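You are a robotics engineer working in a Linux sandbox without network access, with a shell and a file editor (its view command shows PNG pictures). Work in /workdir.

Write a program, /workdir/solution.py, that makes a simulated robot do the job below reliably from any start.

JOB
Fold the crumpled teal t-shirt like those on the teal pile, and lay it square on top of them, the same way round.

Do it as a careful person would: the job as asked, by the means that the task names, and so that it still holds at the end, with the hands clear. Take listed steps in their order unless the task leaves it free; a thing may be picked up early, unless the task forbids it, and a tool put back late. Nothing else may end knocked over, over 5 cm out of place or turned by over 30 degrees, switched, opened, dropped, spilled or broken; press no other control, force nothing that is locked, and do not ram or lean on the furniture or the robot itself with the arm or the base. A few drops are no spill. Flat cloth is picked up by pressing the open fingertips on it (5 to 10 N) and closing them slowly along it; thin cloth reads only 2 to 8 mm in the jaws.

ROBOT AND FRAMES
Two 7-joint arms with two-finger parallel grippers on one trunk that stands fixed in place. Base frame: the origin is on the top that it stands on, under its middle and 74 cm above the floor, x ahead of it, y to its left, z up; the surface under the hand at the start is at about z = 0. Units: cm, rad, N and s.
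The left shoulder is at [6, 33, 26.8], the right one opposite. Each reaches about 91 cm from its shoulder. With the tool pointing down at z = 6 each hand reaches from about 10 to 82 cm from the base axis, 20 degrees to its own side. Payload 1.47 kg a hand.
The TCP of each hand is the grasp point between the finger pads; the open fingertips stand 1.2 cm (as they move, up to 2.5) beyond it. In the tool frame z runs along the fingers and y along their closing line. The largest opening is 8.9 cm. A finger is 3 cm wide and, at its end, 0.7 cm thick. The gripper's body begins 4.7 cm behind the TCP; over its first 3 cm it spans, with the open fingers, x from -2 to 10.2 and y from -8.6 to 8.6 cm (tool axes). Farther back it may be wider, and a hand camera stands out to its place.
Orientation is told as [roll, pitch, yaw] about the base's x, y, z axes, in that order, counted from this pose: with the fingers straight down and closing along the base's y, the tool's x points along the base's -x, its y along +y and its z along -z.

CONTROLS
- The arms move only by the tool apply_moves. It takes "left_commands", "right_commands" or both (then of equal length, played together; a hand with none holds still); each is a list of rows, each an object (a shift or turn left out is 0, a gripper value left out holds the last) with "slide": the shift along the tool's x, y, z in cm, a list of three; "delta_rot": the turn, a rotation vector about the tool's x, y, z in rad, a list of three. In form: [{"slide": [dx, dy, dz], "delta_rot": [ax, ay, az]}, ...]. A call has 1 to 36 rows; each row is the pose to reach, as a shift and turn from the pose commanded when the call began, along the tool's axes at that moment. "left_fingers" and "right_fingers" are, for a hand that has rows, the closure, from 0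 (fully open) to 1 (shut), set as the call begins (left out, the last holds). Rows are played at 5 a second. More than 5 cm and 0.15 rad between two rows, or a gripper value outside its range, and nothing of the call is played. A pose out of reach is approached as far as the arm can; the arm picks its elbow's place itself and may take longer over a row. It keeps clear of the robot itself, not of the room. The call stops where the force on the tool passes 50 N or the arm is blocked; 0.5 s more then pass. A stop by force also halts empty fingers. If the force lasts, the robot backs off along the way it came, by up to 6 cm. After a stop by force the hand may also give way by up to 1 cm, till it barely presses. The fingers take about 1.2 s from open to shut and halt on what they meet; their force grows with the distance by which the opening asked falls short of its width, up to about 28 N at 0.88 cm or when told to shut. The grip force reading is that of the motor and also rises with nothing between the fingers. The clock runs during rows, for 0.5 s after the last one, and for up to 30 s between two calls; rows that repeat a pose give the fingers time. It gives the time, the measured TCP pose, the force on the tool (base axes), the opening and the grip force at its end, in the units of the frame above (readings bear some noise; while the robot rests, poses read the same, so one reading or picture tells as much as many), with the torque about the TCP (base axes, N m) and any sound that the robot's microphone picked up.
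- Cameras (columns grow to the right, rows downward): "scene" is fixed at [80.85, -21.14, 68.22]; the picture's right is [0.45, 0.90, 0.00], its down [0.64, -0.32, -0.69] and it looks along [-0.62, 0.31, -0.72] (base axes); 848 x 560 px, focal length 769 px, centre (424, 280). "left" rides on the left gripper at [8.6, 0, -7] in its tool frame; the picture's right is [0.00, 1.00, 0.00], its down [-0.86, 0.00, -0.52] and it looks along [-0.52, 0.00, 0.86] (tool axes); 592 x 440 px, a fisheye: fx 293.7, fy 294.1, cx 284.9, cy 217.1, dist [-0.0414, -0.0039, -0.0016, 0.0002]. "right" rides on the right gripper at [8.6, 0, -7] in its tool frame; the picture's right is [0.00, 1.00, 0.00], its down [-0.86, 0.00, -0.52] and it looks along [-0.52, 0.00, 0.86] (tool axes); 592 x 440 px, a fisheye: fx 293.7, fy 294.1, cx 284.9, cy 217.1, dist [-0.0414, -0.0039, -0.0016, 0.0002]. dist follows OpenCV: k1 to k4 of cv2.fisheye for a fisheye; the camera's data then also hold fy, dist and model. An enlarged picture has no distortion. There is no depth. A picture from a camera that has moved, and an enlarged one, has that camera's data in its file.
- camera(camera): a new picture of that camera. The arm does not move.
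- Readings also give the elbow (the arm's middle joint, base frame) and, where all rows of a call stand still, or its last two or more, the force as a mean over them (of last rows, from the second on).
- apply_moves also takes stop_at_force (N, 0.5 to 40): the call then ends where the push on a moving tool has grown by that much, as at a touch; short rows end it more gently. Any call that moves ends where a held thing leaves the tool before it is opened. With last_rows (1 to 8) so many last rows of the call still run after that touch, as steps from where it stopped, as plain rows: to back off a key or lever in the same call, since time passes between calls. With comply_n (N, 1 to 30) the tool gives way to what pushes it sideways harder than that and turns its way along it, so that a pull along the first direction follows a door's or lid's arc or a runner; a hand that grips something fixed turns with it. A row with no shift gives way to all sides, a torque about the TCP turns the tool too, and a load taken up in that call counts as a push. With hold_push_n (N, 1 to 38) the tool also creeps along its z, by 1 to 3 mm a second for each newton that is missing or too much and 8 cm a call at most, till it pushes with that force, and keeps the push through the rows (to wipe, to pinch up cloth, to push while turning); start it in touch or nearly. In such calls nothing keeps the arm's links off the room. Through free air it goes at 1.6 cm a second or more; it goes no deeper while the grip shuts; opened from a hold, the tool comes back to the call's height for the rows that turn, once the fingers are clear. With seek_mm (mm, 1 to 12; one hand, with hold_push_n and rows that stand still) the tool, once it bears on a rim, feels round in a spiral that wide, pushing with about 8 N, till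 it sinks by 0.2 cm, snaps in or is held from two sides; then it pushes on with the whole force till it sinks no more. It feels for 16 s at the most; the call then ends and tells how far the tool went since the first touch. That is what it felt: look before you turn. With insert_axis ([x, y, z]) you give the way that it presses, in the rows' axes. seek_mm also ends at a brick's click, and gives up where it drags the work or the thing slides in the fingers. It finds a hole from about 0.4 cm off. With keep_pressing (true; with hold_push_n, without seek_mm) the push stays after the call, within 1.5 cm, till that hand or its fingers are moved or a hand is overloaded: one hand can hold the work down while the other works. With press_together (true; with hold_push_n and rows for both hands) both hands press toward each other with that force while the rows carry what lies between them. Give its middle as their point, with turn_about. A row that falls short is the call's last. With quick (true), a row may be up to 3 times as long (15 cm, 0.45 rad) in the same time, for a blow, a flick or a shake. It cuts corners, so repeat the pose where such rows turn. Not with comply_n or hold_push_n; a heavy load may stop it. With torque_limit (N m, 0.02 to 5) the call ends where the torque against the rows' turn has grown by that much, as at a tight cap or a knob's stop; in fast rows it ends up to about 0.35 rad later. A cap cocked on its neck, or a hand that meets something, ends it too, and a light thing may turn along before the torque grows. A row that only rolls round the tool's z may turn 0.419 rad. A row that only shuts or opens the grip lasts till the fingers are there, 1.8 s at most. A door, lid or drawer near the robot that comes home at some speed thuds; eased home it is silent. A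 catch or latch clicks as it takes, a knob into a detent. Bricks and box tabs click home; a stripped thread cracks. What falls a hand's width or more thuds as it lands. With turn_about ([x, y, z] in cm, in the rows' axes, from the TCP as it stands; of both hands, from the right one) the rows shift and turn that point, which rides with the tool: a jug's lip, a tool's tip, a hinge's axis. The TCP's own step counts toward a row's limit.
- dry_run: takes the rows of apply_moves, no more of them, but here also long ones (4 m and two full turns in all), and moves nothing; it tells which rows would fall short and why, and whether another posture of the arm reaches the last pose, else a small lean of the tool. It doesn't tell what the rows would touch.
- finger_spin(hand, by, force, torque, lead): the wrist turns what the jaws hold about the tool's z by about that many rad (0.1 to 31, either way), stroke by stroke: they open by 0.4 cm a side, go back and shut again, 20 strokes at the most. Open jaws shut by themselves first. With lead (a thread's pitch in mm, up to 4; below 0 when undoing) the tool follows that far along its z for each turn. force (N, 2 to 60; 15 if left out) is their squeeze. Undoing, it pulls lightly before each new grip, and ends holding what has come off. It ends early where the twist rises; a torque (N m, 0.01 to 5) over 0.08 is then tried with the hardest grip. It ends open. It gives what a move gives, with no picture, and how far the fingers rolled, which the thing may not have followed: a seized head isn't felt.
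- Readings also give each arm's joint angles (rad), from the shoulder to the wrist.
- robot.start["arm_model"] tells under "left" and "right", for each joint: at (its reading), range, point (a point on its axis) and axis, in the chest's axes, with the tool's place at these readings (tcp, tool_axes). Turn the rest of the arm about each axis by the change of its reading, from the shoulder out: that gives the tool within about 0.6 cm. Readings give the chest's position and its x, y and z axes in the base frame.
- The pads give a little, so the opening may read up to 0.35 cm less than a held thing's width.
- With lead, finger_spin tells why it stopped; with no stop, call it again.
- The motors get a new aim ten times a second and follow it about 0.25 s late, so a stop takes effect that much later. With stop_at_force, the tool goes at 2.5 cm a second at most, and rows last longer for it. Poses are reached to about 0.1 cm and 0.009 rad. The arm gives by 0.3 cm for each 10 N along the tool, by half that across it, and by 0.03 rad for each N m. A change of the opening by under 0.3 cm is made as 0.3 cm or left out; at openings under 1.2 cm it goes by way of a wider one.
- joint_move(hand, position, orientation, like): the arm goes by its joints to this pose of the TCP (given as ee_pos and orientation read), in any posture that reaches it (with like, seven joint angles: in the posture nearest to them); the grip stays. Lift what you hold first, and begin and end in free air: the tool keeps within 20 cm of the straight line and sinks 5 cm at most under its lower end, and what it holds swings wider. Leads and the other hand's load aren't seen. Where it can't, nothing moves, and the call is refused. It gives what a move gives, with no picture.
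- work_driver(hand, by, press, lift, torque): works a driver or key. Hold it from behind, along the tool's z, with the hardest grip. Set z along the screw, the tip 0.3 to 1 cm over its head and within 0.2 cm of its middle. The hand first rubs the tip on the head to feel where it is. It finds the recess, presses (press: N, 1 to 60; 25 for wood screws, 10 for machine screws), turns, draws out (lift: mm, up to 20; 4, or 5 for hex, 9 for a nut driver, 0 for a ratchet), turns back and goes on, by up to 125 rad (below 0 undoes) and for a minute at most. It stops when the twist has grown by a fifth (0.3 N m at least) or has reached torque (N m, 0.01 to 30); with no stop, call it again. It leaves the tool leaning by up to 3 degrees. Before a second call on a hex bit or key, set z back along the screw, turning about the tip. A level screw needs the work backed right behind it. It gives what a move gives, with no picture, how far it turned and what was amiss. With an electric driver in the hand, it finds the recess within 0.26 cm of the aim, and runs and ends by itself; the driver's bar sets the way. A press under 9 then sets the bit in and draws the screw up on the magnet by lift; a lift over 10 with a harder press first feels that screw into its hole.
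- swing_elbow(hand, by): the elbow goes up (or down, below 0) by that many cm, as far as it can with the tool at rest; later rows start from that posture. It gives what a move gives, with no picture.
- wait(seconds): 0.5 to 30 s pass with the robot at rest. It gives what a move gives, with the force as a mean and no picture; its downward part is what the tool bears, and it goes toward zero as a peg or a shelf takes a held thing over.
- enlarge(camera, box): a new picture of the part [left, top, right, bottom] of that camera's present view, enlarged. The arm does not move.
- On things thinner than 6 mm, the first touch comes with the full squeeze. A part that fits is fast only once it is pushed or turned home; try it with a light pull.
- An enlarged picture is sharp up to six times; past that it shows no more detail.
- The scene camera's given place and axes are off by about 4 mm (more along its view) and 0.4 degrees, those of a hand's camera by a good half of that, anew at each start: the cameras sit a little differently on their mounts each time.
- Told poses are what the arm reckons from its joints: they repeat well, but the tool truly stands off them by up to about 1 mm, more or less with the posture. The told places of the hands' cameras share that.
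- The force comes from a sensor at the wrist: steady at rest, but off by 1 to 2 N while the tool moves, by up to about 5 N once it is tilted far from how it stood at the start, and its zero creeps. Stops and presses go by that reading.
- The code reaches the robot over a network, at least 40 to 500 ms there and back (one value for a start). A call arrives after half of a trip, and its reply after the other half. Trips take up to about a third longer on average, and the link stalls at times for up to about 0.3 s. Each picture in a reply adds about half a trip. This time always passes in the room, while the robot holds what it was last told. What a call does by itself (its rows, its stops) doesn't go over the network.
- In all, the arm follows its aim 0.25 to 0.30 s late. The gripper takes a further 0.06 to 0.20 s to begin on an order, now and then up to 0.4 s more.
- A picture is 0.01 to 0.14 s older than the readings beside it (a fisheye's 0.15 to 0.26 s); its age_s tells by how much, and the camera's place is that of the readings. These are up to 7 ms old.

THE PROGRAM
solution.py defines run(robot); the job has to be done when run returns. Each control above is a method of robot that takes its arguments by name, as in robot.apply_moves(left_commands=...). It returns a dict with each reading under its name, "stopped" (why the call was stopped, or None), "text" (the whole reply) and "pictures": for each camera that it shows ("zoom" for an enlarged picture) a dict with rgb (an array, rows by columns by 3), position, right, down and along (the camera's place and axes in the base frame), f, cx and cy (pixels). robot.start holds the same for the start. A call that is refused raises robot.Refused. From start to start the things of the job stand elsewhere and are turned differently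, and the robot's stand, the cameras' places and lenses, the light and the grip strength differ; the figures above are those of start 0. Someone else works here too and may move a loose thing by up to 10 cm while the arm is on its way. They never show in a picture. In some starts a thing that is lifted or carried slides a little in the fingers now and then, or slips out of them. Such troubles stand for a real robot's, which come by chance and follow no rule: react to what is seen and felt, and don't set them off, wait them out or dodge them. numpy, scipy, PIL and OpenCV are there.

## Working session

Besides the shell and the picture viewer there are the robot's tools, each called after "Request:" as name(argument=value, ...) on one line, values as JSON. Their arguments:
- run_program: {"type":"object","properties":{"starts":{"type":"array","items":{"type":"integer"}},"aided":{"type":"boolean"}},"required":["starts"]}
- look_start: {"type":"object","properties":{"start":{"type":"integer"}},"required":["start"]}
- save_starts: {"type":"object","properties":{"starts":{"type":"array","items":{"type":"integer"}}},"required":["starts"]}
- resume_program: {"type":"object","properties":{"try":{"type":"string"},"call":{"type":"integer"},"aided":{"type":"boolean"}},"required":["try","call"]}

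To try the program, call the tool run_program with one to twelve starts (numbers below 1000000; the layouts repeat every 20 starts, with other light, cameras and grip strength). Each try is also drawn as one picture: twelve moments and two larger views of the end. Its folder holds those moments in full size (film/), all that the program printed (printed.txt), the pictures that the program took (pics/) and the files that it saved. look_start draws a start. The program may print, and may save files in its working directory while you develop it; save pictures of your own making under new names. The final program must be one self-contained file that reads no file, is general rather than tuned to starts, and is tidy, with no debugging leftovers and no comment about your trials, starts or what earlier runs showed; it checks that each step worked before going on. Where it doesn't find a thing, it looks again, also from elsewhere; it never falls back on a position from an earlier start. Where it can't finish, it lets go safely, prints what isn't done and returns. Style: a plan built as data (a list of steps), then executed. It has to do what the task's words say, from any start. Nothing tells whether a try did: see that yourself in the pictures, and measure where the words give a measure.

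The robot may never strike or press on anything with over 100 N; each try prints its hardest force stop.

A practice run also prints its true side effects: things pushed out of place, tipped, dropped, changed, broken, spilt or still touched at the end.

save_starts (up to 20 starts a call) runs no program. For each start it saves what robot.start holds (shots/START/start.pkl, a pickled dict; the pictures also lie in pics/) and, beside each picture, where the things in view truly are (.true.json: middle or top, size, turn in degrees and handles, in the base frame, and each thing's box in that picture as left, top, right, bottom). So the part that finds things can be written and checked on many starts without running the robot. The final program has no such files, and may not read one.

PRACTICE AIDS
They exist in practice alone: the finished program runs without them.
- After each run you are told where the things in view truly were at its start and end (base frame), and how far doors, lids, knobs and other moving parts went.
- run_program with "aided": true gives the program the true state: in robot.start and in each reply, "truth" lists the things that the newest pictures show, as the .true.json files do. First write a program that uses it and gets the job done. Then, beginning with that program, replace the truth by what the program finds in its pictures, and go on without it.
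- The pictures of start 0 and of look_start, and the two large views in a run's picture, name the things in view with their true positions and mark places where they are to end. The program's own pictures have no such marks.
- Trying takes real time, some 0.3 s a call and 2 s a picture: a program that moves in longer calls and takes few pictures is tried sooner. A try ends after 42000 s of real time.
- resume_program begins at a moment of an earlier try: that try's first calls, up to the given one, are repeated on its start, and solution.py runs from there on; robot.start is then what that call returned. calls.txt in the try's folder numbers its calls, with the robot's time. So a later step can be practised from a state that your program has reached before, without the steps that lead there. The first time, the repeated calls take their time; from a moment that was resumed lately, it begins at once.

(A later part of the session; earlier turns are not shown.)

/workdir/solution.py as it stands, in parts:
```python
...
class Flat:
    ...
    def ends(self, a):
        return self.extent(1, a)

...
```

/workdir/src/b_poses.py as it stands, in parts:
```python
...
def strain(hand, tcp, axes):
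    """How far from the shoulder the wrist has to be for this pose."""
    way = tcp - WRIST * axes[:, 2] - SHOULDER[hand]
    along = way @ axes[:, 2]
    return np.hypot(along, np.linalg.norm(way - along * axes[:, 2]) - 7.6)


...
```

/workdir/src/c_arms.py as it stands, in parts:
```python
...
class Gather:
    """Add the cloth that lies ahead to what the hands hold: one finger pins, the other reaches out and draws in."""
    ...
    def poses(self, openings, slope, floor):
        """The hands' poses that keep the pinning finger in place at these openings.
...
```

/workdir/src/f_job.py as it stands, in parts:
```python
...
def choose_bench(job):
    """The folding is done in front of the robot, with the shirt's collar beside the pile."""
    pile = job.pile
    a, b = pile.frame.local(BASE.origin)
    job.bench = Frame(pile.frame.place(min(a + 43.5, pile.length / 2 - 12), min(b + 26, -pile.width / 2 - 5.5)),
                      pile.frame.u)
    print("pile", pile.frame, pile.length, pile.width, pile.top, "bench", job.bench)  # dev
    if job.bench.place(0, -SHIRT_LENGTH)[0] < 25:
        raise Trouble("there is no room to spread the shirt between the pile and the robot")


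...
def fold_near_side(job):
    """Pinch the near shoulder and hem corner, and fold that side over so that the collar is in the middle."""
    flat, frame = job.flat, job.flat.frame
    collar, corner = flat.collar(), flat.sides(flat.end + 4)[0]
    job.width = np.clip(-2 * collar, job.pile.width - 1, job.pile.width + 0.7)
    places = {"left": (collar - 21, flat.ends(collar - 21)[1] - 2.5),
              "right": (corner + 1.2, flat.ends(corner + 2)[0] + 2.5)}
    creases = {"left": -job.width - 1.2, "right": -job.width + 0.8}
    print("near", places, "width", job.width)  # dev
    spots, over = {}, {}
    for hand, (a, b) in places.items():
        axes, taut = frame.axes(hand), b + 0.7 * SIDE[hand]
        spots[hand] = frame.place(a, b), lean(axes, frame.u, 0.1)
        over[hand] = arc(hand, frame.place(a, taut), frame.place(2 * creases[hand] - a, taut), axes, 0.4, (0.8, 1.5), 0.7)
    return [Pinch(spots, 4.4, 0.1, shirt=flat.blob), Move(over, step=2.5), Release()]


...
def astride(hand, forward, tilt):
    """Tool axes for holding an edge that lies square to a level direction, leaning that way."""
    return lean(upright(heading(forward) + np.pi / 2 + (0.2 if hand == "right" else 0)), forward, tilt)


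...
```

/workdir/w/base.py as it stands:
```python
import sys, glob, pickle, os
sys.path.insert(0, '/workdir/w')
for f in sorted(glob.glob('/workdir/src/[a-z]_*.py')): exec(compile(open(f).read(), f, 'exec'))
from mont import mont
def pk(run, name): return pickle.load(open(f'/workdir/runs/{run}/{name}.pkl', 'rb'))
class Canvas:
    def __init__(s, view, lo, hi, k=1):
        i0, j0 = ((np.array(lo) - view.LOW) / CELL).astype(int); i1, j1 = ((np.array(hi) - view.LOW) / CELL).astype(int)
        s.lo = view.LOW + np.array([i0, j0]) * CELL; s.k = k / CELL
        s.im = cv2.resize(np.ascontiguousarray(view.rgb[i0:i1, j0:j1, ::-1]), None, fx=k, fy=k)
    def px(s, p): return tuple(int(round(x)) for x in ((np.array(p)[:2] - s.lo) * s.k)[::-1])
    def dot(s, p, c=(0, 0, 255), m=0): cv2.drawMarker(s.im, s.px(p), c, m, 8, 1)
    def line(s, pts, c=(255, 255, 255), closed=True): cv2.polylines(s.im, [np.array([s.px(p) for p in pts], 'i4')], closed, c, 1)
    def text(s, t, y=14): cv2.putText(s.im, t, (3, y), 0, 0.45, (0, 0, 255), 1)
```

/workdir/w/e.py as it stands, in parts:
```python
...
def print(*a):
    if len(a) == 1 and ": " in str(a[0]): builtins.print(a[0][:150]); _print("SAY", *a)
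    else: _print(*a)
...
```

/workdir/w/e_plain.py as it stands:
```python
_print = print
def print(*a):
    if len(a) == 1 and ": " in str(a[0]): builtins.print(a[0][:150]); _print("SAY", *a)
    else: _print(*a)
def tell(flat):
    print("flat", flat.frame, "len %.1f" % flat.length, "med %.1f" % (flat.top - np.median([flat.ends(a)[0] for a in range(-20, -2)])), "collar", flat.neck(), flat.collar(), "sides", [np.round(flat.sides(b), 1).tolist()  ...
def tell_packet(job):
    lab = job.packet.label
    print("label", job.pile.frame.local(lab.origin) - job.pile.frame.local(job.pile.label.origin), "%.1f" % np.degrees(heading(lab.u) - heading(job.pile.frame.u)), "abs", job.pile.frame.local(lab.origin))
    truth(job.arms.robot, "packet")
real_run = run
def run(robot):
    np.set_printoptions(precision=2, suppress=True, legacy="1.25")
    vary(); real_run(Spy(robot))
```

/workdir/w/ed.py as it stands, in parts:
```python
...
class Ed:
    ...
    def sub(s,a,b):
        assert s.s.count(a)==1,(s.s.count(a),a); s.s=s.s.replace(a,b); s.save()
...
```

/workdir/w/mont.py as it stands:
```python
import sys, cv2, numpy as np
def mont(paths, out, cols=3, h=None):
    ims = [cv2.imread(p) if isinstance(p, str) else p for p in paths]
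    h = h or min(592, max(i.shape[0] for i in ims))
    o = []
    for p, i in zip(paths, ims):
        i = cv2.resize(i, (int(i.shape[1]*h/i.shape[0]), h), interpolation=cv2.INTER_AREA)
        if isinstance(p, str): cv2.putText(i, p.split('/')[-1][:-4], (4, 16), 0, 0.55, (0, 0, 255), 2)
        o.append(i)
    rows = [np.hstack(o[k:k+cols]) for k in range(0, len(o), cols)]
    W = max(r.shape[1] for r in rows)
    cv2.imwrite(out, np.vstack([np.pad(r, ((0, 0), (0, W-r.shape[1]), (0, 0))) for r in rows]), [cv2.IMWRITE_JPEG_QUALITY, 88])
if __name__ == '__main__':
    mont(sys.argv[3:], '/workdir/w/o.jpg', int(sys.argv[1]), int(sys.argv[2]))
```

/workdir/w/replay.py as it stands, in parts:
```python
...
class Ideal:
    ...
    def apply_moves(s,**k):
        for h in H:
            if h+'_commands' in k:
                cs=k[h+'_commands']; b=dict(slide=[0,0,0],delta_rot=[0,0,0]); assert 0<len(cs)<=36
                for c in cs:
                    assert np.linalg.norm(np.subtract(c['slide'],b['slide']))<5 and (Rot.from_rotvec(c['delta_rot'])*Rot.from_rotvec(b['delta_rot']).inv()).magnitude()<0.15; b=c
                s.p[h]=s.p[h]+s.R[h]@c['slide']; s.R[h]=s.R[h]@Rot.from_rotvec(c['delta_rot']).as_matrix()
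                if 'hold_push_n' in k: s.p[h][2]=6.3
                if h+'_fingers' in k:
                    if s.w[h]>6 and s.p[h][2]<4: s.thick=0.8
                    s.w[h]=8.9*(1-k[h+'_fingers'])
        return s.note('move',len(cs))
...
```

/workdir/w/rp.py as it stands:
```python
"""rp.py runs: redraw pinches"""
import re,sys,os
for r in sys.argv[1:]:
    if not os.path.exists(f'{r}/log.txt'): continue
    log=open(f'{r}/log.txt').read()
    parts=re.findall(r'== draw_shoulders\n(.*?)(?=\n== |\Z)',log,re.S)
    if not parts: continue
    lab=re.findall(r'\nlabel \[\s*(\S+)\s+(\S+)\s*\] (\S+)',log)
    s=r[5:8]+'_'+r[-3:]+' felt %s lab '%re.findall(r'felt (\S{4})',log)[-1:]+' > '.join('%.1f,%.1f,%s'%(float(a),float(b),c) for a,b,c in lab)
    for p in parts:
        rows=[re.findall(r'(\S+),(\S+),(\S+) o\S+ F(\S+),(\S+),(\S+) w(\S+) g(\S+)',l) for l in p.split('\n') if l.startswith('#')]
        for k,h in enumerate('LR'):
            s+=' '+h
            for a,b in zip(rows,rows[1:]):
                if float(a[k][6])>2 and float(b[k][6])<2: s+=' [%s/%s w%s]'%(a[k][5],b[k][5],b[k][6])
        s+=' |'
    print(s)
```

View /workdir/w/o.jpg

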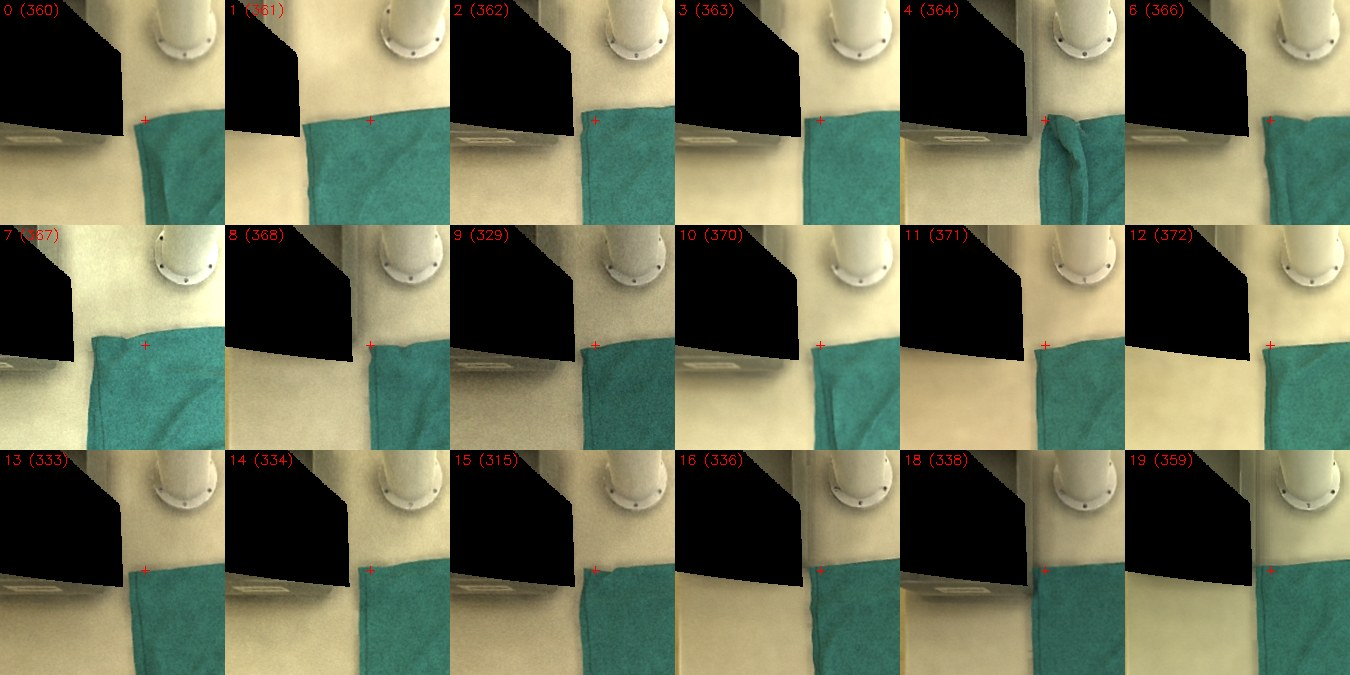

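```bash
cd /workdir; cat > w/t1.py <<'E'
exec(open('/workdir/w/base.py').read())
for y in (25.4,26,27,28,30):
    v=np.array([0,1.]); g=Gather({'right':(np.array([55.7,y-9.3]),astride('right',v,0))},v)
    out=[]
    for ps in (g.poses([8.9],-1.6,0.9),g.poses([8.9,0],0.9,0)):
        for p in ps['right']: out.append('lean %.2f strain %.1f'%(np.arccos(-p[1][2,2]),strain('right',*p)))
    print(y,out)
E
python3 w/t1.py; for n in 360 364 368; do awk '/== gather_sh/{f=1} /== lift_p/{f=0} f' runs/103_start$n/log.txt | sed -E 's/^(#[0-9]+ t=[0-9]+ [a-z]+) [^|]*\|/\1/' | cut -c1-150 | tail -4; done
```

```text
25.4 ['lean 0.18 strain 62.2', 'lean 0.24 strain 62.7', 'lean 0.24 strain 59.4']
26 ['lean 0.18 strain 62.6', 'lean 0.28 strain 62.4', 'lean 0.28 strain 59.1']
27 ['lean 0.19 strain 62.5', 'lean 0.32 strain 62.5', 'lean 0.32 strain 59.1']
28 ['lean 0.21 strain 62.5', 'lean 0.35 strain 62.6', 'lean 0.35 strain 59.1']
30 ['lean 0.25 strain 62.8', 'lean 0.45 strain 62.7', 'lean 0.45 strain 59.1']
#113 t=196 apply 56.1,19.7,3.0 o-0.18,0.04,-2.95 F-0.7,-0.3,2.4 w8.91 g1 j0.8,1.1,-0.0,1.0,0.2,1.0,0.5 e26,-13,36
#114 t=197 apply 56.0,20.0,1.9 o0.10,0.22,-2.95 F-0.1,-0.6,2.8 w8.88 g0 j1.0,1.1,-0.2,0.9,-0.0,1.0,0.7 e23,-10,34
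#115 t=200 apply 55.7,16.1,3.6 o0.10,0.23,-2.95 F-0.2,-1.3,6.5 w0.92 g27 j1.0,0.9,-0.2,1.2,-0.0,0.8,0.7 e22,-11,40
#116 t=202 apply 55.7,16.1,3.6 o0.10,0.22,-2.95 F-0.5,-1.7,6.8 w0.92 g27 j1.0,1.0,-0.2,1.2,-0.0,0.8,0.7 e22,-11,40
#113 t=225 apply 55.5,20.9,3.0 o-0.17,0.04,-2.93 F-0.7,-0.2,2.2 w8.88 g1 j0.8,1.1,0.0,0.9,0.1,1.0,0.5 e26,-13,35
#114 t=226 apply 55.3,21.3,2.1 o0.10,0.24,-2.93 F-0.1,-1.3,2.8 w8.88 g1 j1.0,1.2,-0.2,0.9,-0.0,1.0,0.8 e22,-9,34
#115 t=229 apply 55.0,17.4,3.6 o0.10,0.25,-2.93 F-0.5,-0.8,8.1 w0.84 g18 j1.0,1.0,-0.2,1.2,-0.1,0.8,0.7 e21,-11,40
#116 t=230 apply 55.0,17.3,3.6 o0.09,0.25,-2.93 F0.0,-0.8,8.4 w0.8 g20 j1.0,0.9,-0.2,1.2,-0.1,0.8,0.7 e21,-11,40
#110 t=191 apply 55.0,20.8,3.0 o-0.17,0.03,-2.94 F-0.1,-0.2,0.9 w8.89 g0 j0.8,1.1,0.0,1.0,0.1,1.0,0.5 e26,-13,36
#111 t=193 apply 54.8,21.0,2.0 o0.10,0.22,-2.95 F-1.0,-0.8,2.8 w8.89 g0 j1.0,1.1,-0.2,0.9,-0.0,1.0,0.8 e23,-10,34
#112 t=196 apply 54.5,17.0,3.4 o0.10,0.22,-2.94 F0.2,-0.5,4.0 w0.95 g26 j1.0,1.0,-0.2,1.2,-0.1,0.9,0.7 e22,-11,40
#113 t=197 apply 54.5,17.1,3.4 o0.10,0.22,-2.94 F0.2,-0.7,3.9 w0.95 g25 j1.0,1.0,-0.2,1.2,-0.1,0.9,0.7 e22,-11,40
```

```bash
cd /workdir/w; cat > x.py <<'E'
from ed import Ed
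j=Ed('f_job.py')
j.sub('min(b + 26, -pile','min(b + 27.5, -pile')
j.sub('flat.ends(corner + 2)[0] + 2.5)}','flat.ends(corner + 2)[0] + 2.8 + 2 * job.attempt)}')
E
python3 x.py; cd ..; cp w/e_plain.py w/e.py; sh mk.sh final; cp solution.py /tmp/tidy.py; sh mk.sh; sed -i 's/if s.w\[h\]>6 and s.p\[h\]\[2\]<4: s.thick=0.8/if s.w[h]>6 and s.p[h][2]<4: s.thick=0.8\n                    if s.w[h]>5 and s.p[h][2]>30: s.thick=0.31/' w/replay.py; python3 w/replay.py runs/092_start346 /tmp/tidy.py solution.py | cut -c1-200
```

```text
95 95
```

Request:
run_program(starts=[373,374,375,376,378,379,380,381,382,383,384,386])

```text
start 373: the program ran to its end; ended at 346 s after 190 calls; force stops 0; side effects: none; picture: runs/104_start373/film.png
truly, at the start (base frame, cm): teal t-shirt middle [47.3, 2.7, 2.0], its own corners (two of the hem, then the upper outer ends) [[60.5, 3.3, 0.2], [56.6, 6.7, 0.1], [55.8, 3.6, 0.5], [51.5, 8.4, 6.8]], the middle of its top edge [41.4, -21.3, 0.8], 26% lying open; folded teal t-shirt middle [47.0, 45.0, 2.9], turned 91.0 degrees
truly, at the end (base frame, cm): teal t-shirt middle [52.4, 46.3, 5.2], its own corners (two of the hem, then the upper outer ends) [[40.2, 39.0, 4.7], [37.8, 53.0, 4.7], [50.1, 46.5, 4.8], [45.2, 50.9, 5.2]], the middle of its top edge [34.9, 45.9, 4.1], 28% lying open; folded teal t-shirt middle [48.5, 46.1, 2.9], turned 97.0 degrees; folded teal t-shirt middle [47.9, 46.2, 0.9], turned 94.0 degrees
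draw it square: the fingers did not catch the cloth
Gave up: the fingers did not catch the cloth. Not done: draw it square.

start 374: the program ran to its end; ended at 279 s after 166 calls; force stops 0; side effects: none; picture: runs/104_start374/film.png
truly, at the start (base frame, cm): teal t-shirt middle [45.1, -3.2, 2.0], its own corners (two of the hem, then the upper outer ends) [[56.9, 2.8, 0.2], [52.0, 4.3, 0.2], [52.5, 1.0, 0.5], [46.7, 3.7, 6.8]], the middle of its top edge [49.5, -27.5, 0.8], 26% lying open
truly, at the end (base frame, cm): teal t-shirt middle [50.3, 45.6, 5.7], its own corners (two of the hem, then the upper outer ends) [[40.2, 33.7, 4.4], [38.5, 53.1, 4.1], [48.5, 45.8, 5.8], [43.8, 46.0, 5.2]], the middle of its top edge [30.4, 43.8, 4.1], 30% lying open; folded teal t-shirt middle [47.0, 45.0, 2.9], turned 91.0 degrees; folded teal t-shirt middle [46.4, 45.7, 0.9], turned 89.0 degrees

start 375: the program ran to its end; ended at 274 s after 152 calls; force stops 0; side effects: none; picture: runs/104_start375/film.png
truly, at the start (base frame, cm): teal t-shirt middle [48.3, 0.2, 2.0], its own corners (two of the hem, then the upper outer ends) [[61.4, 2.3, 0.2], [57.1, 5.3, 0.2], [56.7, 2.0, 0.5], [51.9, 6.3, 6.8]], the middle of its top edge [45.2, -24.4, 0.8], 26% lying open; folded teal t-shirt middle [47.0, 45.0, 2.9], turned 91.0 degrees; folded teal t-shirt middle [46.4, 45.7, 0.9], turned 89.0 degrees
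truly, at the end (base frame, cm): teal t-shirt middle [50.8, -5.1, 1.8], its own corners (two of the hem, then the upper outer ends) [[60.1, -2.2, 1.3], [54.2, -5.7, 3.5], [54.5, -1.7, 0.9], [49.1, 6.9, 1.6]], the middle of its top edge [59.2, 13.1, 0.2], 23% lying open; folded teal t-shirt middle [47.0, 45.0, 2.9], turned 91.0 degrees; folded teal t-shirt middle [46.4, 45.7, 0.9], turned 89.0 degrees
fold the near side in: the sides are not folded in
Gave up: a move was stopped: stopped in row 3 (left hand): the force on the tool changed by as much as was asked; the commanded pose now lies on the r

start 376: the program ran to its end; ended at 246 s after 145 calls; force stops 0; side effects: none; picture: runs/104_start376/film.png
truly, at the start (base frame, cm): teal t-shirt middle [44.3, 3.8, 2.0], its own corners (two of the hem, then the upper outer ends) [[56.9, 7.8, 0.2], [52.2, 10.1, 0.2], [52.3, 6.8, 0.5], [46.9, 10.3, 6.8]], the middle of its top edge [44.8, -21.0, 0.8], 26% lying open; folded teal t-shirt middle [42.0, 49.9, 2.9], turned 91.0 degrees; folded teal t-shirt middle [41.4, 50.7, 0.9], turned 89.0 degrees
truly, at the end (base frame, cm): teal t-shirt middle [45.4, 49.8, 5.2], its own corners (two of the hem, then the upper outer ends) [[32.1, 42.5, 4.4], [32.4, 60.4, 4.5], [45.0, 53.0, 4.5], [38.6, 50.5, 4.4]], the middle of its top edge [26.4, 50.8, 4.1], 31% lying open; folded teal t-shirt middle [42.0, 49.9, 2.9], turned 91.0 degrees; folded teal t-shirt middle [41.4, 50.7, 0.9], turned 89.0 degrees

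start 378: the program ran to its end; ended at 244 s after 139 calls; force stops 0; side effects: none; picture: runs/104_start378/film.png
truly, at the start (base frame, cm): teal t-shirt middle [48.4, 8.5, 2.0], its own corners (two of the hem, then the upper outer ends) [[61.6, 9.5, 0.2], [57.6, 12.8, 0.2], [56.8, 9.6, 0.5], [52.5, 14.3, 6.8]], the middle of its top edge [43.1, -15.7, 0.8], 26% lying open; folded teal t-shirt middle [47.0, 49.9, 2.9], turned 91.0 degrees; folded teal t-shirt middle [46.4, 50.7, 0.9], turned 89.0 degrees
truly, at the end (base frame, cm): teal t-shirt middle [49.1, 50.2, 5.1], its own corners (two of the hem, then the upper outer ends) [[34.7, 43.0, 4.4], [36.7, 60.6, 4.5], [47.1, 53.3, 4.4], [40.8, 54.8, 5.8]], the middle of its top edge [30.5, 50.6, 4.1], 30% lying open; folded teal t-shirt middle [47.0, 49.9, 2.9], turned 91.0 degrees; folded teal t-shirt middle [46.4, 50.7, 0.9], turned 89.0 degrees

start 379: the program ran to its end; ended at 238 s after 150 calls; force stops 0; side effects: none; picture: runs/104_start379/film.png
truly, at the start (base frame, cm): teal t-shirt middle [41.6, 6.7, 2.0], its own corners (two of the hem, then the upper outer ends) [[54.1, 11.0, 0.2], [49.4, 13.2, 0.2], [49.5, 9.9, 0.5], [44.1, 13.3, 6.8]], the middle of its top edge [42.7, -18.0, 0.8], 26% lying open; folded teal t-shirt middle [42.0, 49.9, 2.9], turned 91.0 degrees; folded teal t-shirt middle [41.4, 50.7, 0.9], turned 89.0 degrees
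truly, at the end (base frame, cm): teal t-shirt middle [44.7, 50.2, 5.2], its own corners (two of the hem, then the upper outer ends) [[31.7, 42.6, 4.3], [30.8, 56.7, 4.4], [41.4, 53.6, 4.4], [39.4, 54.6, 6.0]], the middle of its top edge [25.6, 50.3, 4.1], 31% lying open; folded teal t-shirt middle [42.0, 49.9, 2.9], turned 91.0 degrees; folded teal t-shirt middle [41.4, 50.7, 0.9], turned 89.0 degrees

start 380: the program ran to its end; ended at 256 s after 151 calls; force stops 0; side effects: none; picture: runs/104_start380/film.png
truly, at the start (base frame, cm): teal t-shirt middle [47.2, 4.0, 2.0], its own corners (two of the hem, then the upper outer ends) [[60.3, 6.1, 0.2], [56.1, 9.0, 0.2], [55.6, 5.8, 0.5], [50.9, 10.1, 6.8]], the middle of its top edge [44.0, -20.5, 0.8], 26% lying open; folded teal t-shirt middle [47.0, 45.0, 2.9], turned 91.0 degrees; folded teal t-shirt middle [46.4, 45.7, 0.9], turned 89.0 degrees
truly, at the end (base frame, cm): teal t-shirt middle [49.1, 44.9, 5.2], its own corners (two of the hem, then the upper outer ends) [[35.2, 37.4, 4.4], [37.7, 55.4, 4.7], [43.8, 45.9, 4.4], [41.7, 49.8, 5.9]], the middle of its top edge [30.6, 44.6, 4.1], 29% lying open; folded teal t-shirt middle [47.0, 45.0, 2.9], turned 91.0 degrees; folded teal t-shirt middle [46.4, 45.7, 0.9], turned 89.0 degrees

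start 381: the program ran to its end; ended at 334 s after 189 calls; force stops 0; side effects: shirt pile was pushed out of place; picture: runs/104_start381/film.png
truly, at the start (base frame, cm): teal t-shirt middle [46.5, -11.9, 2.0], its own corners (two of the hem, then the upper outer ends) [[59.4, -9.2, 0.2], [55.0, -6.4, 0.2], [54.7, -9.7, 0.5], [49.8, -5.6, 6.8]], the middle of its top edge [44.5, -36.6, 0.8], 26% lying open; folded teal t-shirt middle [42.0, 34.9, 2.9], turned 91.0 degrees; folded teal t-shirt middle [41.4, 35.7, 0.9], turned 89.0 degrees
truly, at the end (base frame, cm): teal t-shirt middle [41.9, 25.1, 4.2], its own corners (two of the hem, then the upper outer ends) [[26.1, 21.0, 1.3], [27.8, 31.0, 4.5], [40.1, 24.0, 4.8], [38.2, 30.0, 5.2]], the middle of its top edge [27.0, 26.8, 2.2], 26% lying open; folded teal t-shirt middle [47.0, 32.5, 2.9], turned 81.0 degrees; folded teal t-shirt middle [46.7, 33.5, 0.9], turned 79.0 degrees
hang it smooth: the hem is curled
draw it square: the fingers did not catch the cloth
Gave up: the fingers did not catch the cloth. Not done: draw it square.

start 382: the program ran to its end; ended at 311 s after 174 calls; force stops 0; side effects: none; picture: runs/104_start382/film.png
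truly, at the start (base frame, cm): teal t-shirt middle [48.5, 1.2, 2.0], its own corners (two of the hem, then the upper outer ends) [[61.0, 5.4, 0.2], [56.3, 7.6, 0.2], [56.4, 4.3, 0.5], [51.0, 7.8, 6.8]], the middle of its top edge [49.3, -23.5, 0.8], 26% lying open; folded teal t-shirt middle [47.0, 44.9, 2.9], turned 91.0 degrees
truly, at the end (base frame, cm): teal t-shirt middle [48.8, 46.5, 5.3], its own corners (two of the hem, then the upper outer ends) [[36.6, 40.0, 4.5], [34.2, 52.1, 4.5], [42.9, 45.0, 4.6], [44.4, 49.0, 4.9]], the middle of its top edge [30.9, 42.2, 4.1], 29% lying open; folded teal t-shirt middle [47.1, 44.9, 2.9], turned 91.0 degrees; folded teal t-shirt middle [46.5, 45.6, 0.9], turned 88.0 degrees
draw it square: the shirt does not lie square on the pile
draw it square: the shirt does not lie square on the pile

start 383: the program ran to its end; ended at 371 s after 181 calls; force stops 0; side effects: none; picture: runs/104_start383/film.png
truly, at the start (base frame, cm): teal t-shirt middle [51.4, -4.4, 2.0], its own corners (two of the hem, then the upper outer ends) [[64.6, -3.5, 0.2], [60.6, -0.2, 0.2], [59.9, -3.4, 0.5], [55.6, 1.3, 6.8]], the middle of its top edge [46.0, -28.6, 0.8], 26% lying open
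truly, at the end (base frame, cm): teal t-shirt middle [50.8, 46.4, 5.3], its own corners (two of the hem, then the upper outer ends) [[38.2, 40.3, 4.5], [37.9, 55.4, 4.7], [50.7, 47.9, 4.4], [46.5, 49.1, 5.8]], the middle of its top edge [32.0, 45.6, 4.1], 28% lying open; folded teal t-shirt middle [47.7, 45.4, 2.9], turned 93.0 degrees; folded teal t-shirt middle [47.2, 45.9, 0.9], turned 91.0 degrees
draw it square: the fingers did not catch the cloth

start 384: the program ran to its end; ended at 252 s after 149 calls; force stops 0; side effects: none; picture: runs/104_start384/film.png
truly, at the start (base frame, cm): teal t-shirt middle [47.1, 2.4, 2.0], its own corners (two of the hem, then the upper outer ends) [[60.2, 3.5, 0.2], [56.3, 6.8, 0.2], [55.5, 3.5, 0.5], [51.2, 8.2, 6.8]], the middle of its top edge [41.9, -21.8, 0.8], 26% lying open
truly, at the end (base frame, cm): teal t-shirt middle [49.4, 50.3, 5.6], its own corners (two of the hem, then the upper outer ends) [[36.5, 42.9, 4.4], [39.7, 58.3, 4.9], [42.7, 48.3, 4.9], [42.3, 53.9, 4.9]], the middle of its top edge [30.9, 49.5, 4.1], 28% lying open; folded teal t-shirt middle [47.0, 49.9, 2.9], turned 91.0 degrees; folded teal t-shirt middle [46.4, 50.7, 0.9], turned 89.0 degrees

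start 386: the program ran to its end; ended at 257 s after 144 calls; force stops 0; side effects: none; picture: runs/104_start386/film.png
truly, at the start (base frame, cm): teal t-shirt middle [49.4, -3.4, 2.0], its own corners (two of the hem, then the upper outer ends) [[62.5, -1.5, 0.2], [58.3, 1.5, 0.2], [57.7, -1.7, 0.5], [53.1, 2.7, 6.8]], the middle of its top edge [45.8, -27.9, 0.8], 26% lying open; folded teal t-shirt middle [47.0, 45.0, 2.9], turned 91.0 degrees; folded teal t-shirt middle [46.4, 45.7, 0.9], turned 89.0 degrees
truly, at the end (base frame, cm): teal t-shirt middle [50.6, 44.5, 5.4], its own corners (two of the hem, then the upper outer ends) [[35.9, 35.2, 4.6], [38.5, 55.3, 4.6], [47.6, 41.2, 5.1], [43.9, 45.4, 5.4]], the middle of its top edge [31.5, 45.4, 4.1], 30% lying open; folded teal t-shirt middle [47.0, 45.0, 2.9], turned 91.0 degrees; folded teal t-shirt middle [46.4, 45.7, 0.9], turned 89.0 degrees
```

```bash
cd /workdir; python3 w/rp.py runs/104_*; python3 w/fin.py runs/104_* | cut -c1-80
```

```text
104_373 felt ['3.63'] lab 2.6,0.1,1.5 > 3.2,0.7,3.1 L [0.1/3.4 w0.23] R [0.9/2.9 w0.0] [0.9/3.5 w0.0] [1.0/4.3 w0.0] [1.6/3.2 w0.0] | L [-0.3/0.9 w0.21] R [-0.3/-0.2 w0.0] [-0.1/0.3 w0.0] [-0.1/0.2 w0.0] [-0.2/0.8 w0.0] |
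104_374 felt ['3.71'] lab 2.1,1.1,6.2 > -2.0,-0.3,-0.5 L [0.9/2.4 w0.16] R [0.3/-0.2 w0.0] [0.1/0.6 w0.0] [0.5/2.8 w0.26] |
104_376 felt ['3.70'] lab 2.8,0.1,-0.2 > -0.5,-0.1,-1.8 L [0.3/3.3 w0.0] [0.2/5.7 w0.2] R [0.4/2.7 w0.2] |
104_378 felt ['3.69'] lab 1.9,-0.2,0.2 > -1.2,-0.3,0.3 L [0.9/4.7 w0.25] R [1.0/3.6 w0.28] |
104_379 felt ['3.76'] lab 3.2,-0.2,0.4 > -0.7,-0.3,1.0 L [1.2/3.3 w0.24] R [0.7/1.2 w0.0] [0.5/1.6 w0.08] |
104_380 felt ['3.73'] lab 2.1,-0.3,0.1 > -1.2,-0.2,1.0 L [0.4/1.0 w0.28] R [0.4/3.5 w0.32] |
104_381 felt ['3.66'] lab -5.7,-8.1,-1.3 > -3.4,-8.7,-8.1 L [0.2/0.1 w0.0] [0.3/0.2 w0.0] [1.7/0.1 w0.0] [1.4/0.2 w0.0] R [0.0/0.0 w0.0] [0.3/0.0 w0.0] [0.2/0.1 w0.0] [-0.1/0.0 w0.0] | L [0.5/0.1 w0.0] [0.2/-0.2 w0.0] [0.6/0.0 w0.0] [0.5/-0.2 w0.0] R [0.1/0.0 w0.0] [0.1/0.2 w0.0] [0.0/-0.1 w0.0] [0.2/-0.1 w0.0] |
104_382 felt ['3.72'] lab -0.2,1.8,10.3 > -1.1,0.9,10.0 > -1.6,0.5,8.1 L [-0.1/0.0 w0.0] [0.2/0.2 w0.0] [0.4/3.4 w0.33] R [0.1/-0.1 w0.0] [-0.2/2.9 w0.4] | L [0.3/1.8 w0.2] R [0.2/1.5 w0.35] |
104_383 felt ['3.68'] lab 2.9,0.6,3.3 > 3.2,0.9,3.2 > -1.1,0.2,-4.3 L [1.0/7.9 w0.23] R [0.7/0.7 w0.0] [0.7/0.7 w0.0] [0.9/1.5 w0.0] [1.5/2.6 w0.0] | L [0.2/0.0 w0.08] R [0.3/0.4 w0.0] [0.4/1.8 w0.2] |
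104_384 felt ['3.71'] lab 2.5,-0.1,0.8 > -1.1,-0.1,1.8 L [0.5/2.1 w0.32] R [1.2/3.7 w0.36] |
104_386 felt ['3.70'] lab 1.6,-0.5,-3.9 > 0.0,-0.4,-2.7 L [0.1/3.3 w0.24] R [0.8/1.0 w0.31] |
104_start373 u -16.2..21.2 (37.5) v -13.2..14.9 (28.1) fill 0.89 h [4.4 5.4 6.2]
104_start374 u -18.1..19.5 (37.6) v -15.0..17.0 (32.0) fill 0.84 h [5.  7.2 8.6]
104_start375 u -16.8..17.2 (34.0) v -19.0..13.8 (32.8) fill 0.76 h [2.8 3.2 3.4]
104_start376 u -17.6..20.1 (37.8) v -14.8..14.4 (29.1) fill 0.91 h [5.6 6.8 7.6]
104_start378 u -18.5..19.1 (37.6) v -15.0..14.6 (29.6) fill 0.89 h [3.8 4.8 5.6]
104_start379 u -18.2..19.0 (37.2) v -15.0..15.4 (30.4) fill 0.92 h [6.2 7.2 7.8]
104_start380 u -18.1..19.4 (37.5) v -14.5..14.4 (28.9) fill 0.89 h [5.4 6.4 7.4]
104_start381 u -18.4..20.2 (38.6) v -19.0..13.5 (32.5) fill 0.86 h [4.  6.4 7. ]
104_start382 u -18.5..18.4 (36.9) v -13.6..17.1 (30.8) fill 0.84 h [4.8 5.8 6.8]
104_start383 u -16.8..19.5 (36.2) v -13.4..16.6 (30.0) fill 0.88 h [5.4 7.  8. ]
104_start384 u -17.4..18.2 (35.6) v -14.8..14.6 (29.4) fill 0.90 h [5.2 6.6 7.6]
104_start386 u -17.4..19.6 (37.0) v -14.5..14.0 (28.5) fill 0.92 h [5.4 7.  8. ]
```

View /workdir/w/o.jpg

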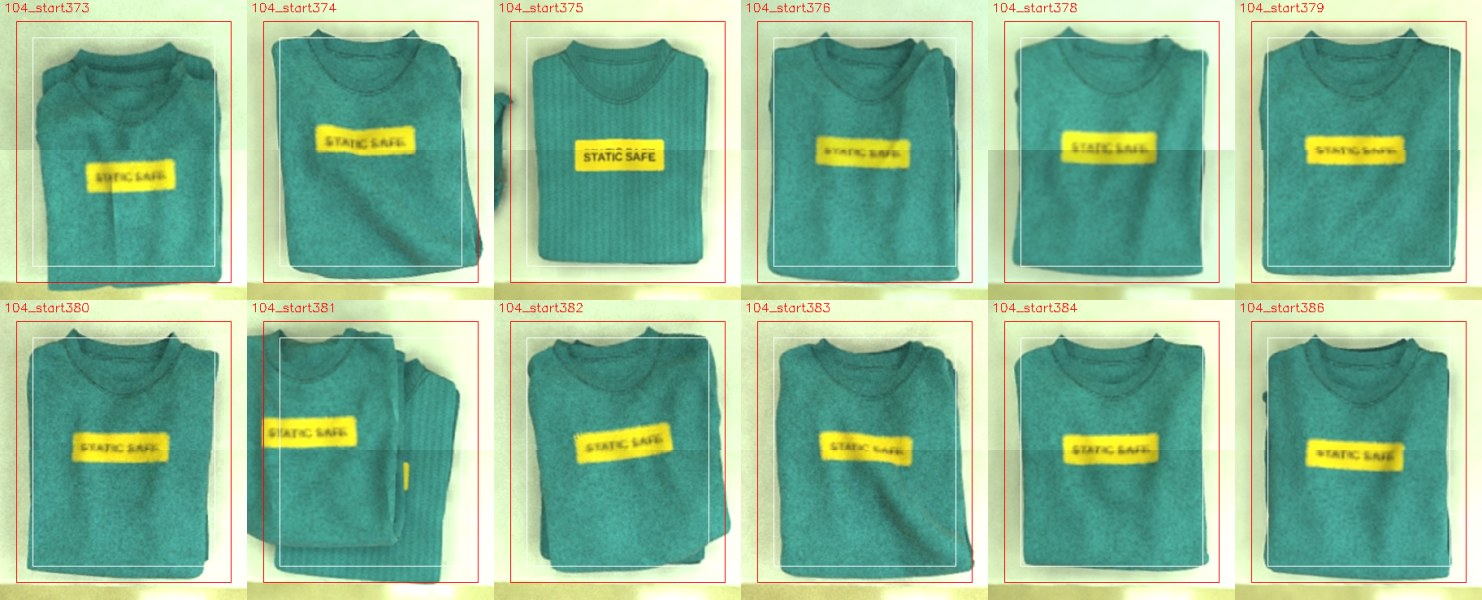

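```bash
cd /workdir; ls; ls src; wc -l src/*; cp -r src src_104; ls runs | tail -30
```

```text
mk.sh
pics
runs
shots
solution.py
src
src_039
src_042
src_054
src_060
src_082
src_086
src_089
src_091
src_092
src_foldend
start0
w
a_head.py
b_poses.py
c_arms.py
d_see.py
dev0.py
e_read.py
f_job.py
   28 src/a_head.py
  148 src/b_poses.py
  304 src/c_arms.py
  145 src/d_see.py
   25 src/dev0.py
  124 src/e_read.py
  511 src/f_job.py
 1285 total
097_start351
098_start351
099_start351
100_start351
101_start351
102_start351
103_start359
103_start360
103_start361
103_start362
103_start363
103_start364
103_start366
103_start367
103_start368
103_start370
103_start371
103_start372
104_start373
104_start374
104_start375
104_start376
104_start378
104_start379
104_start380
104_start381
104_start382
104_start383
104_start384
104_start386
```

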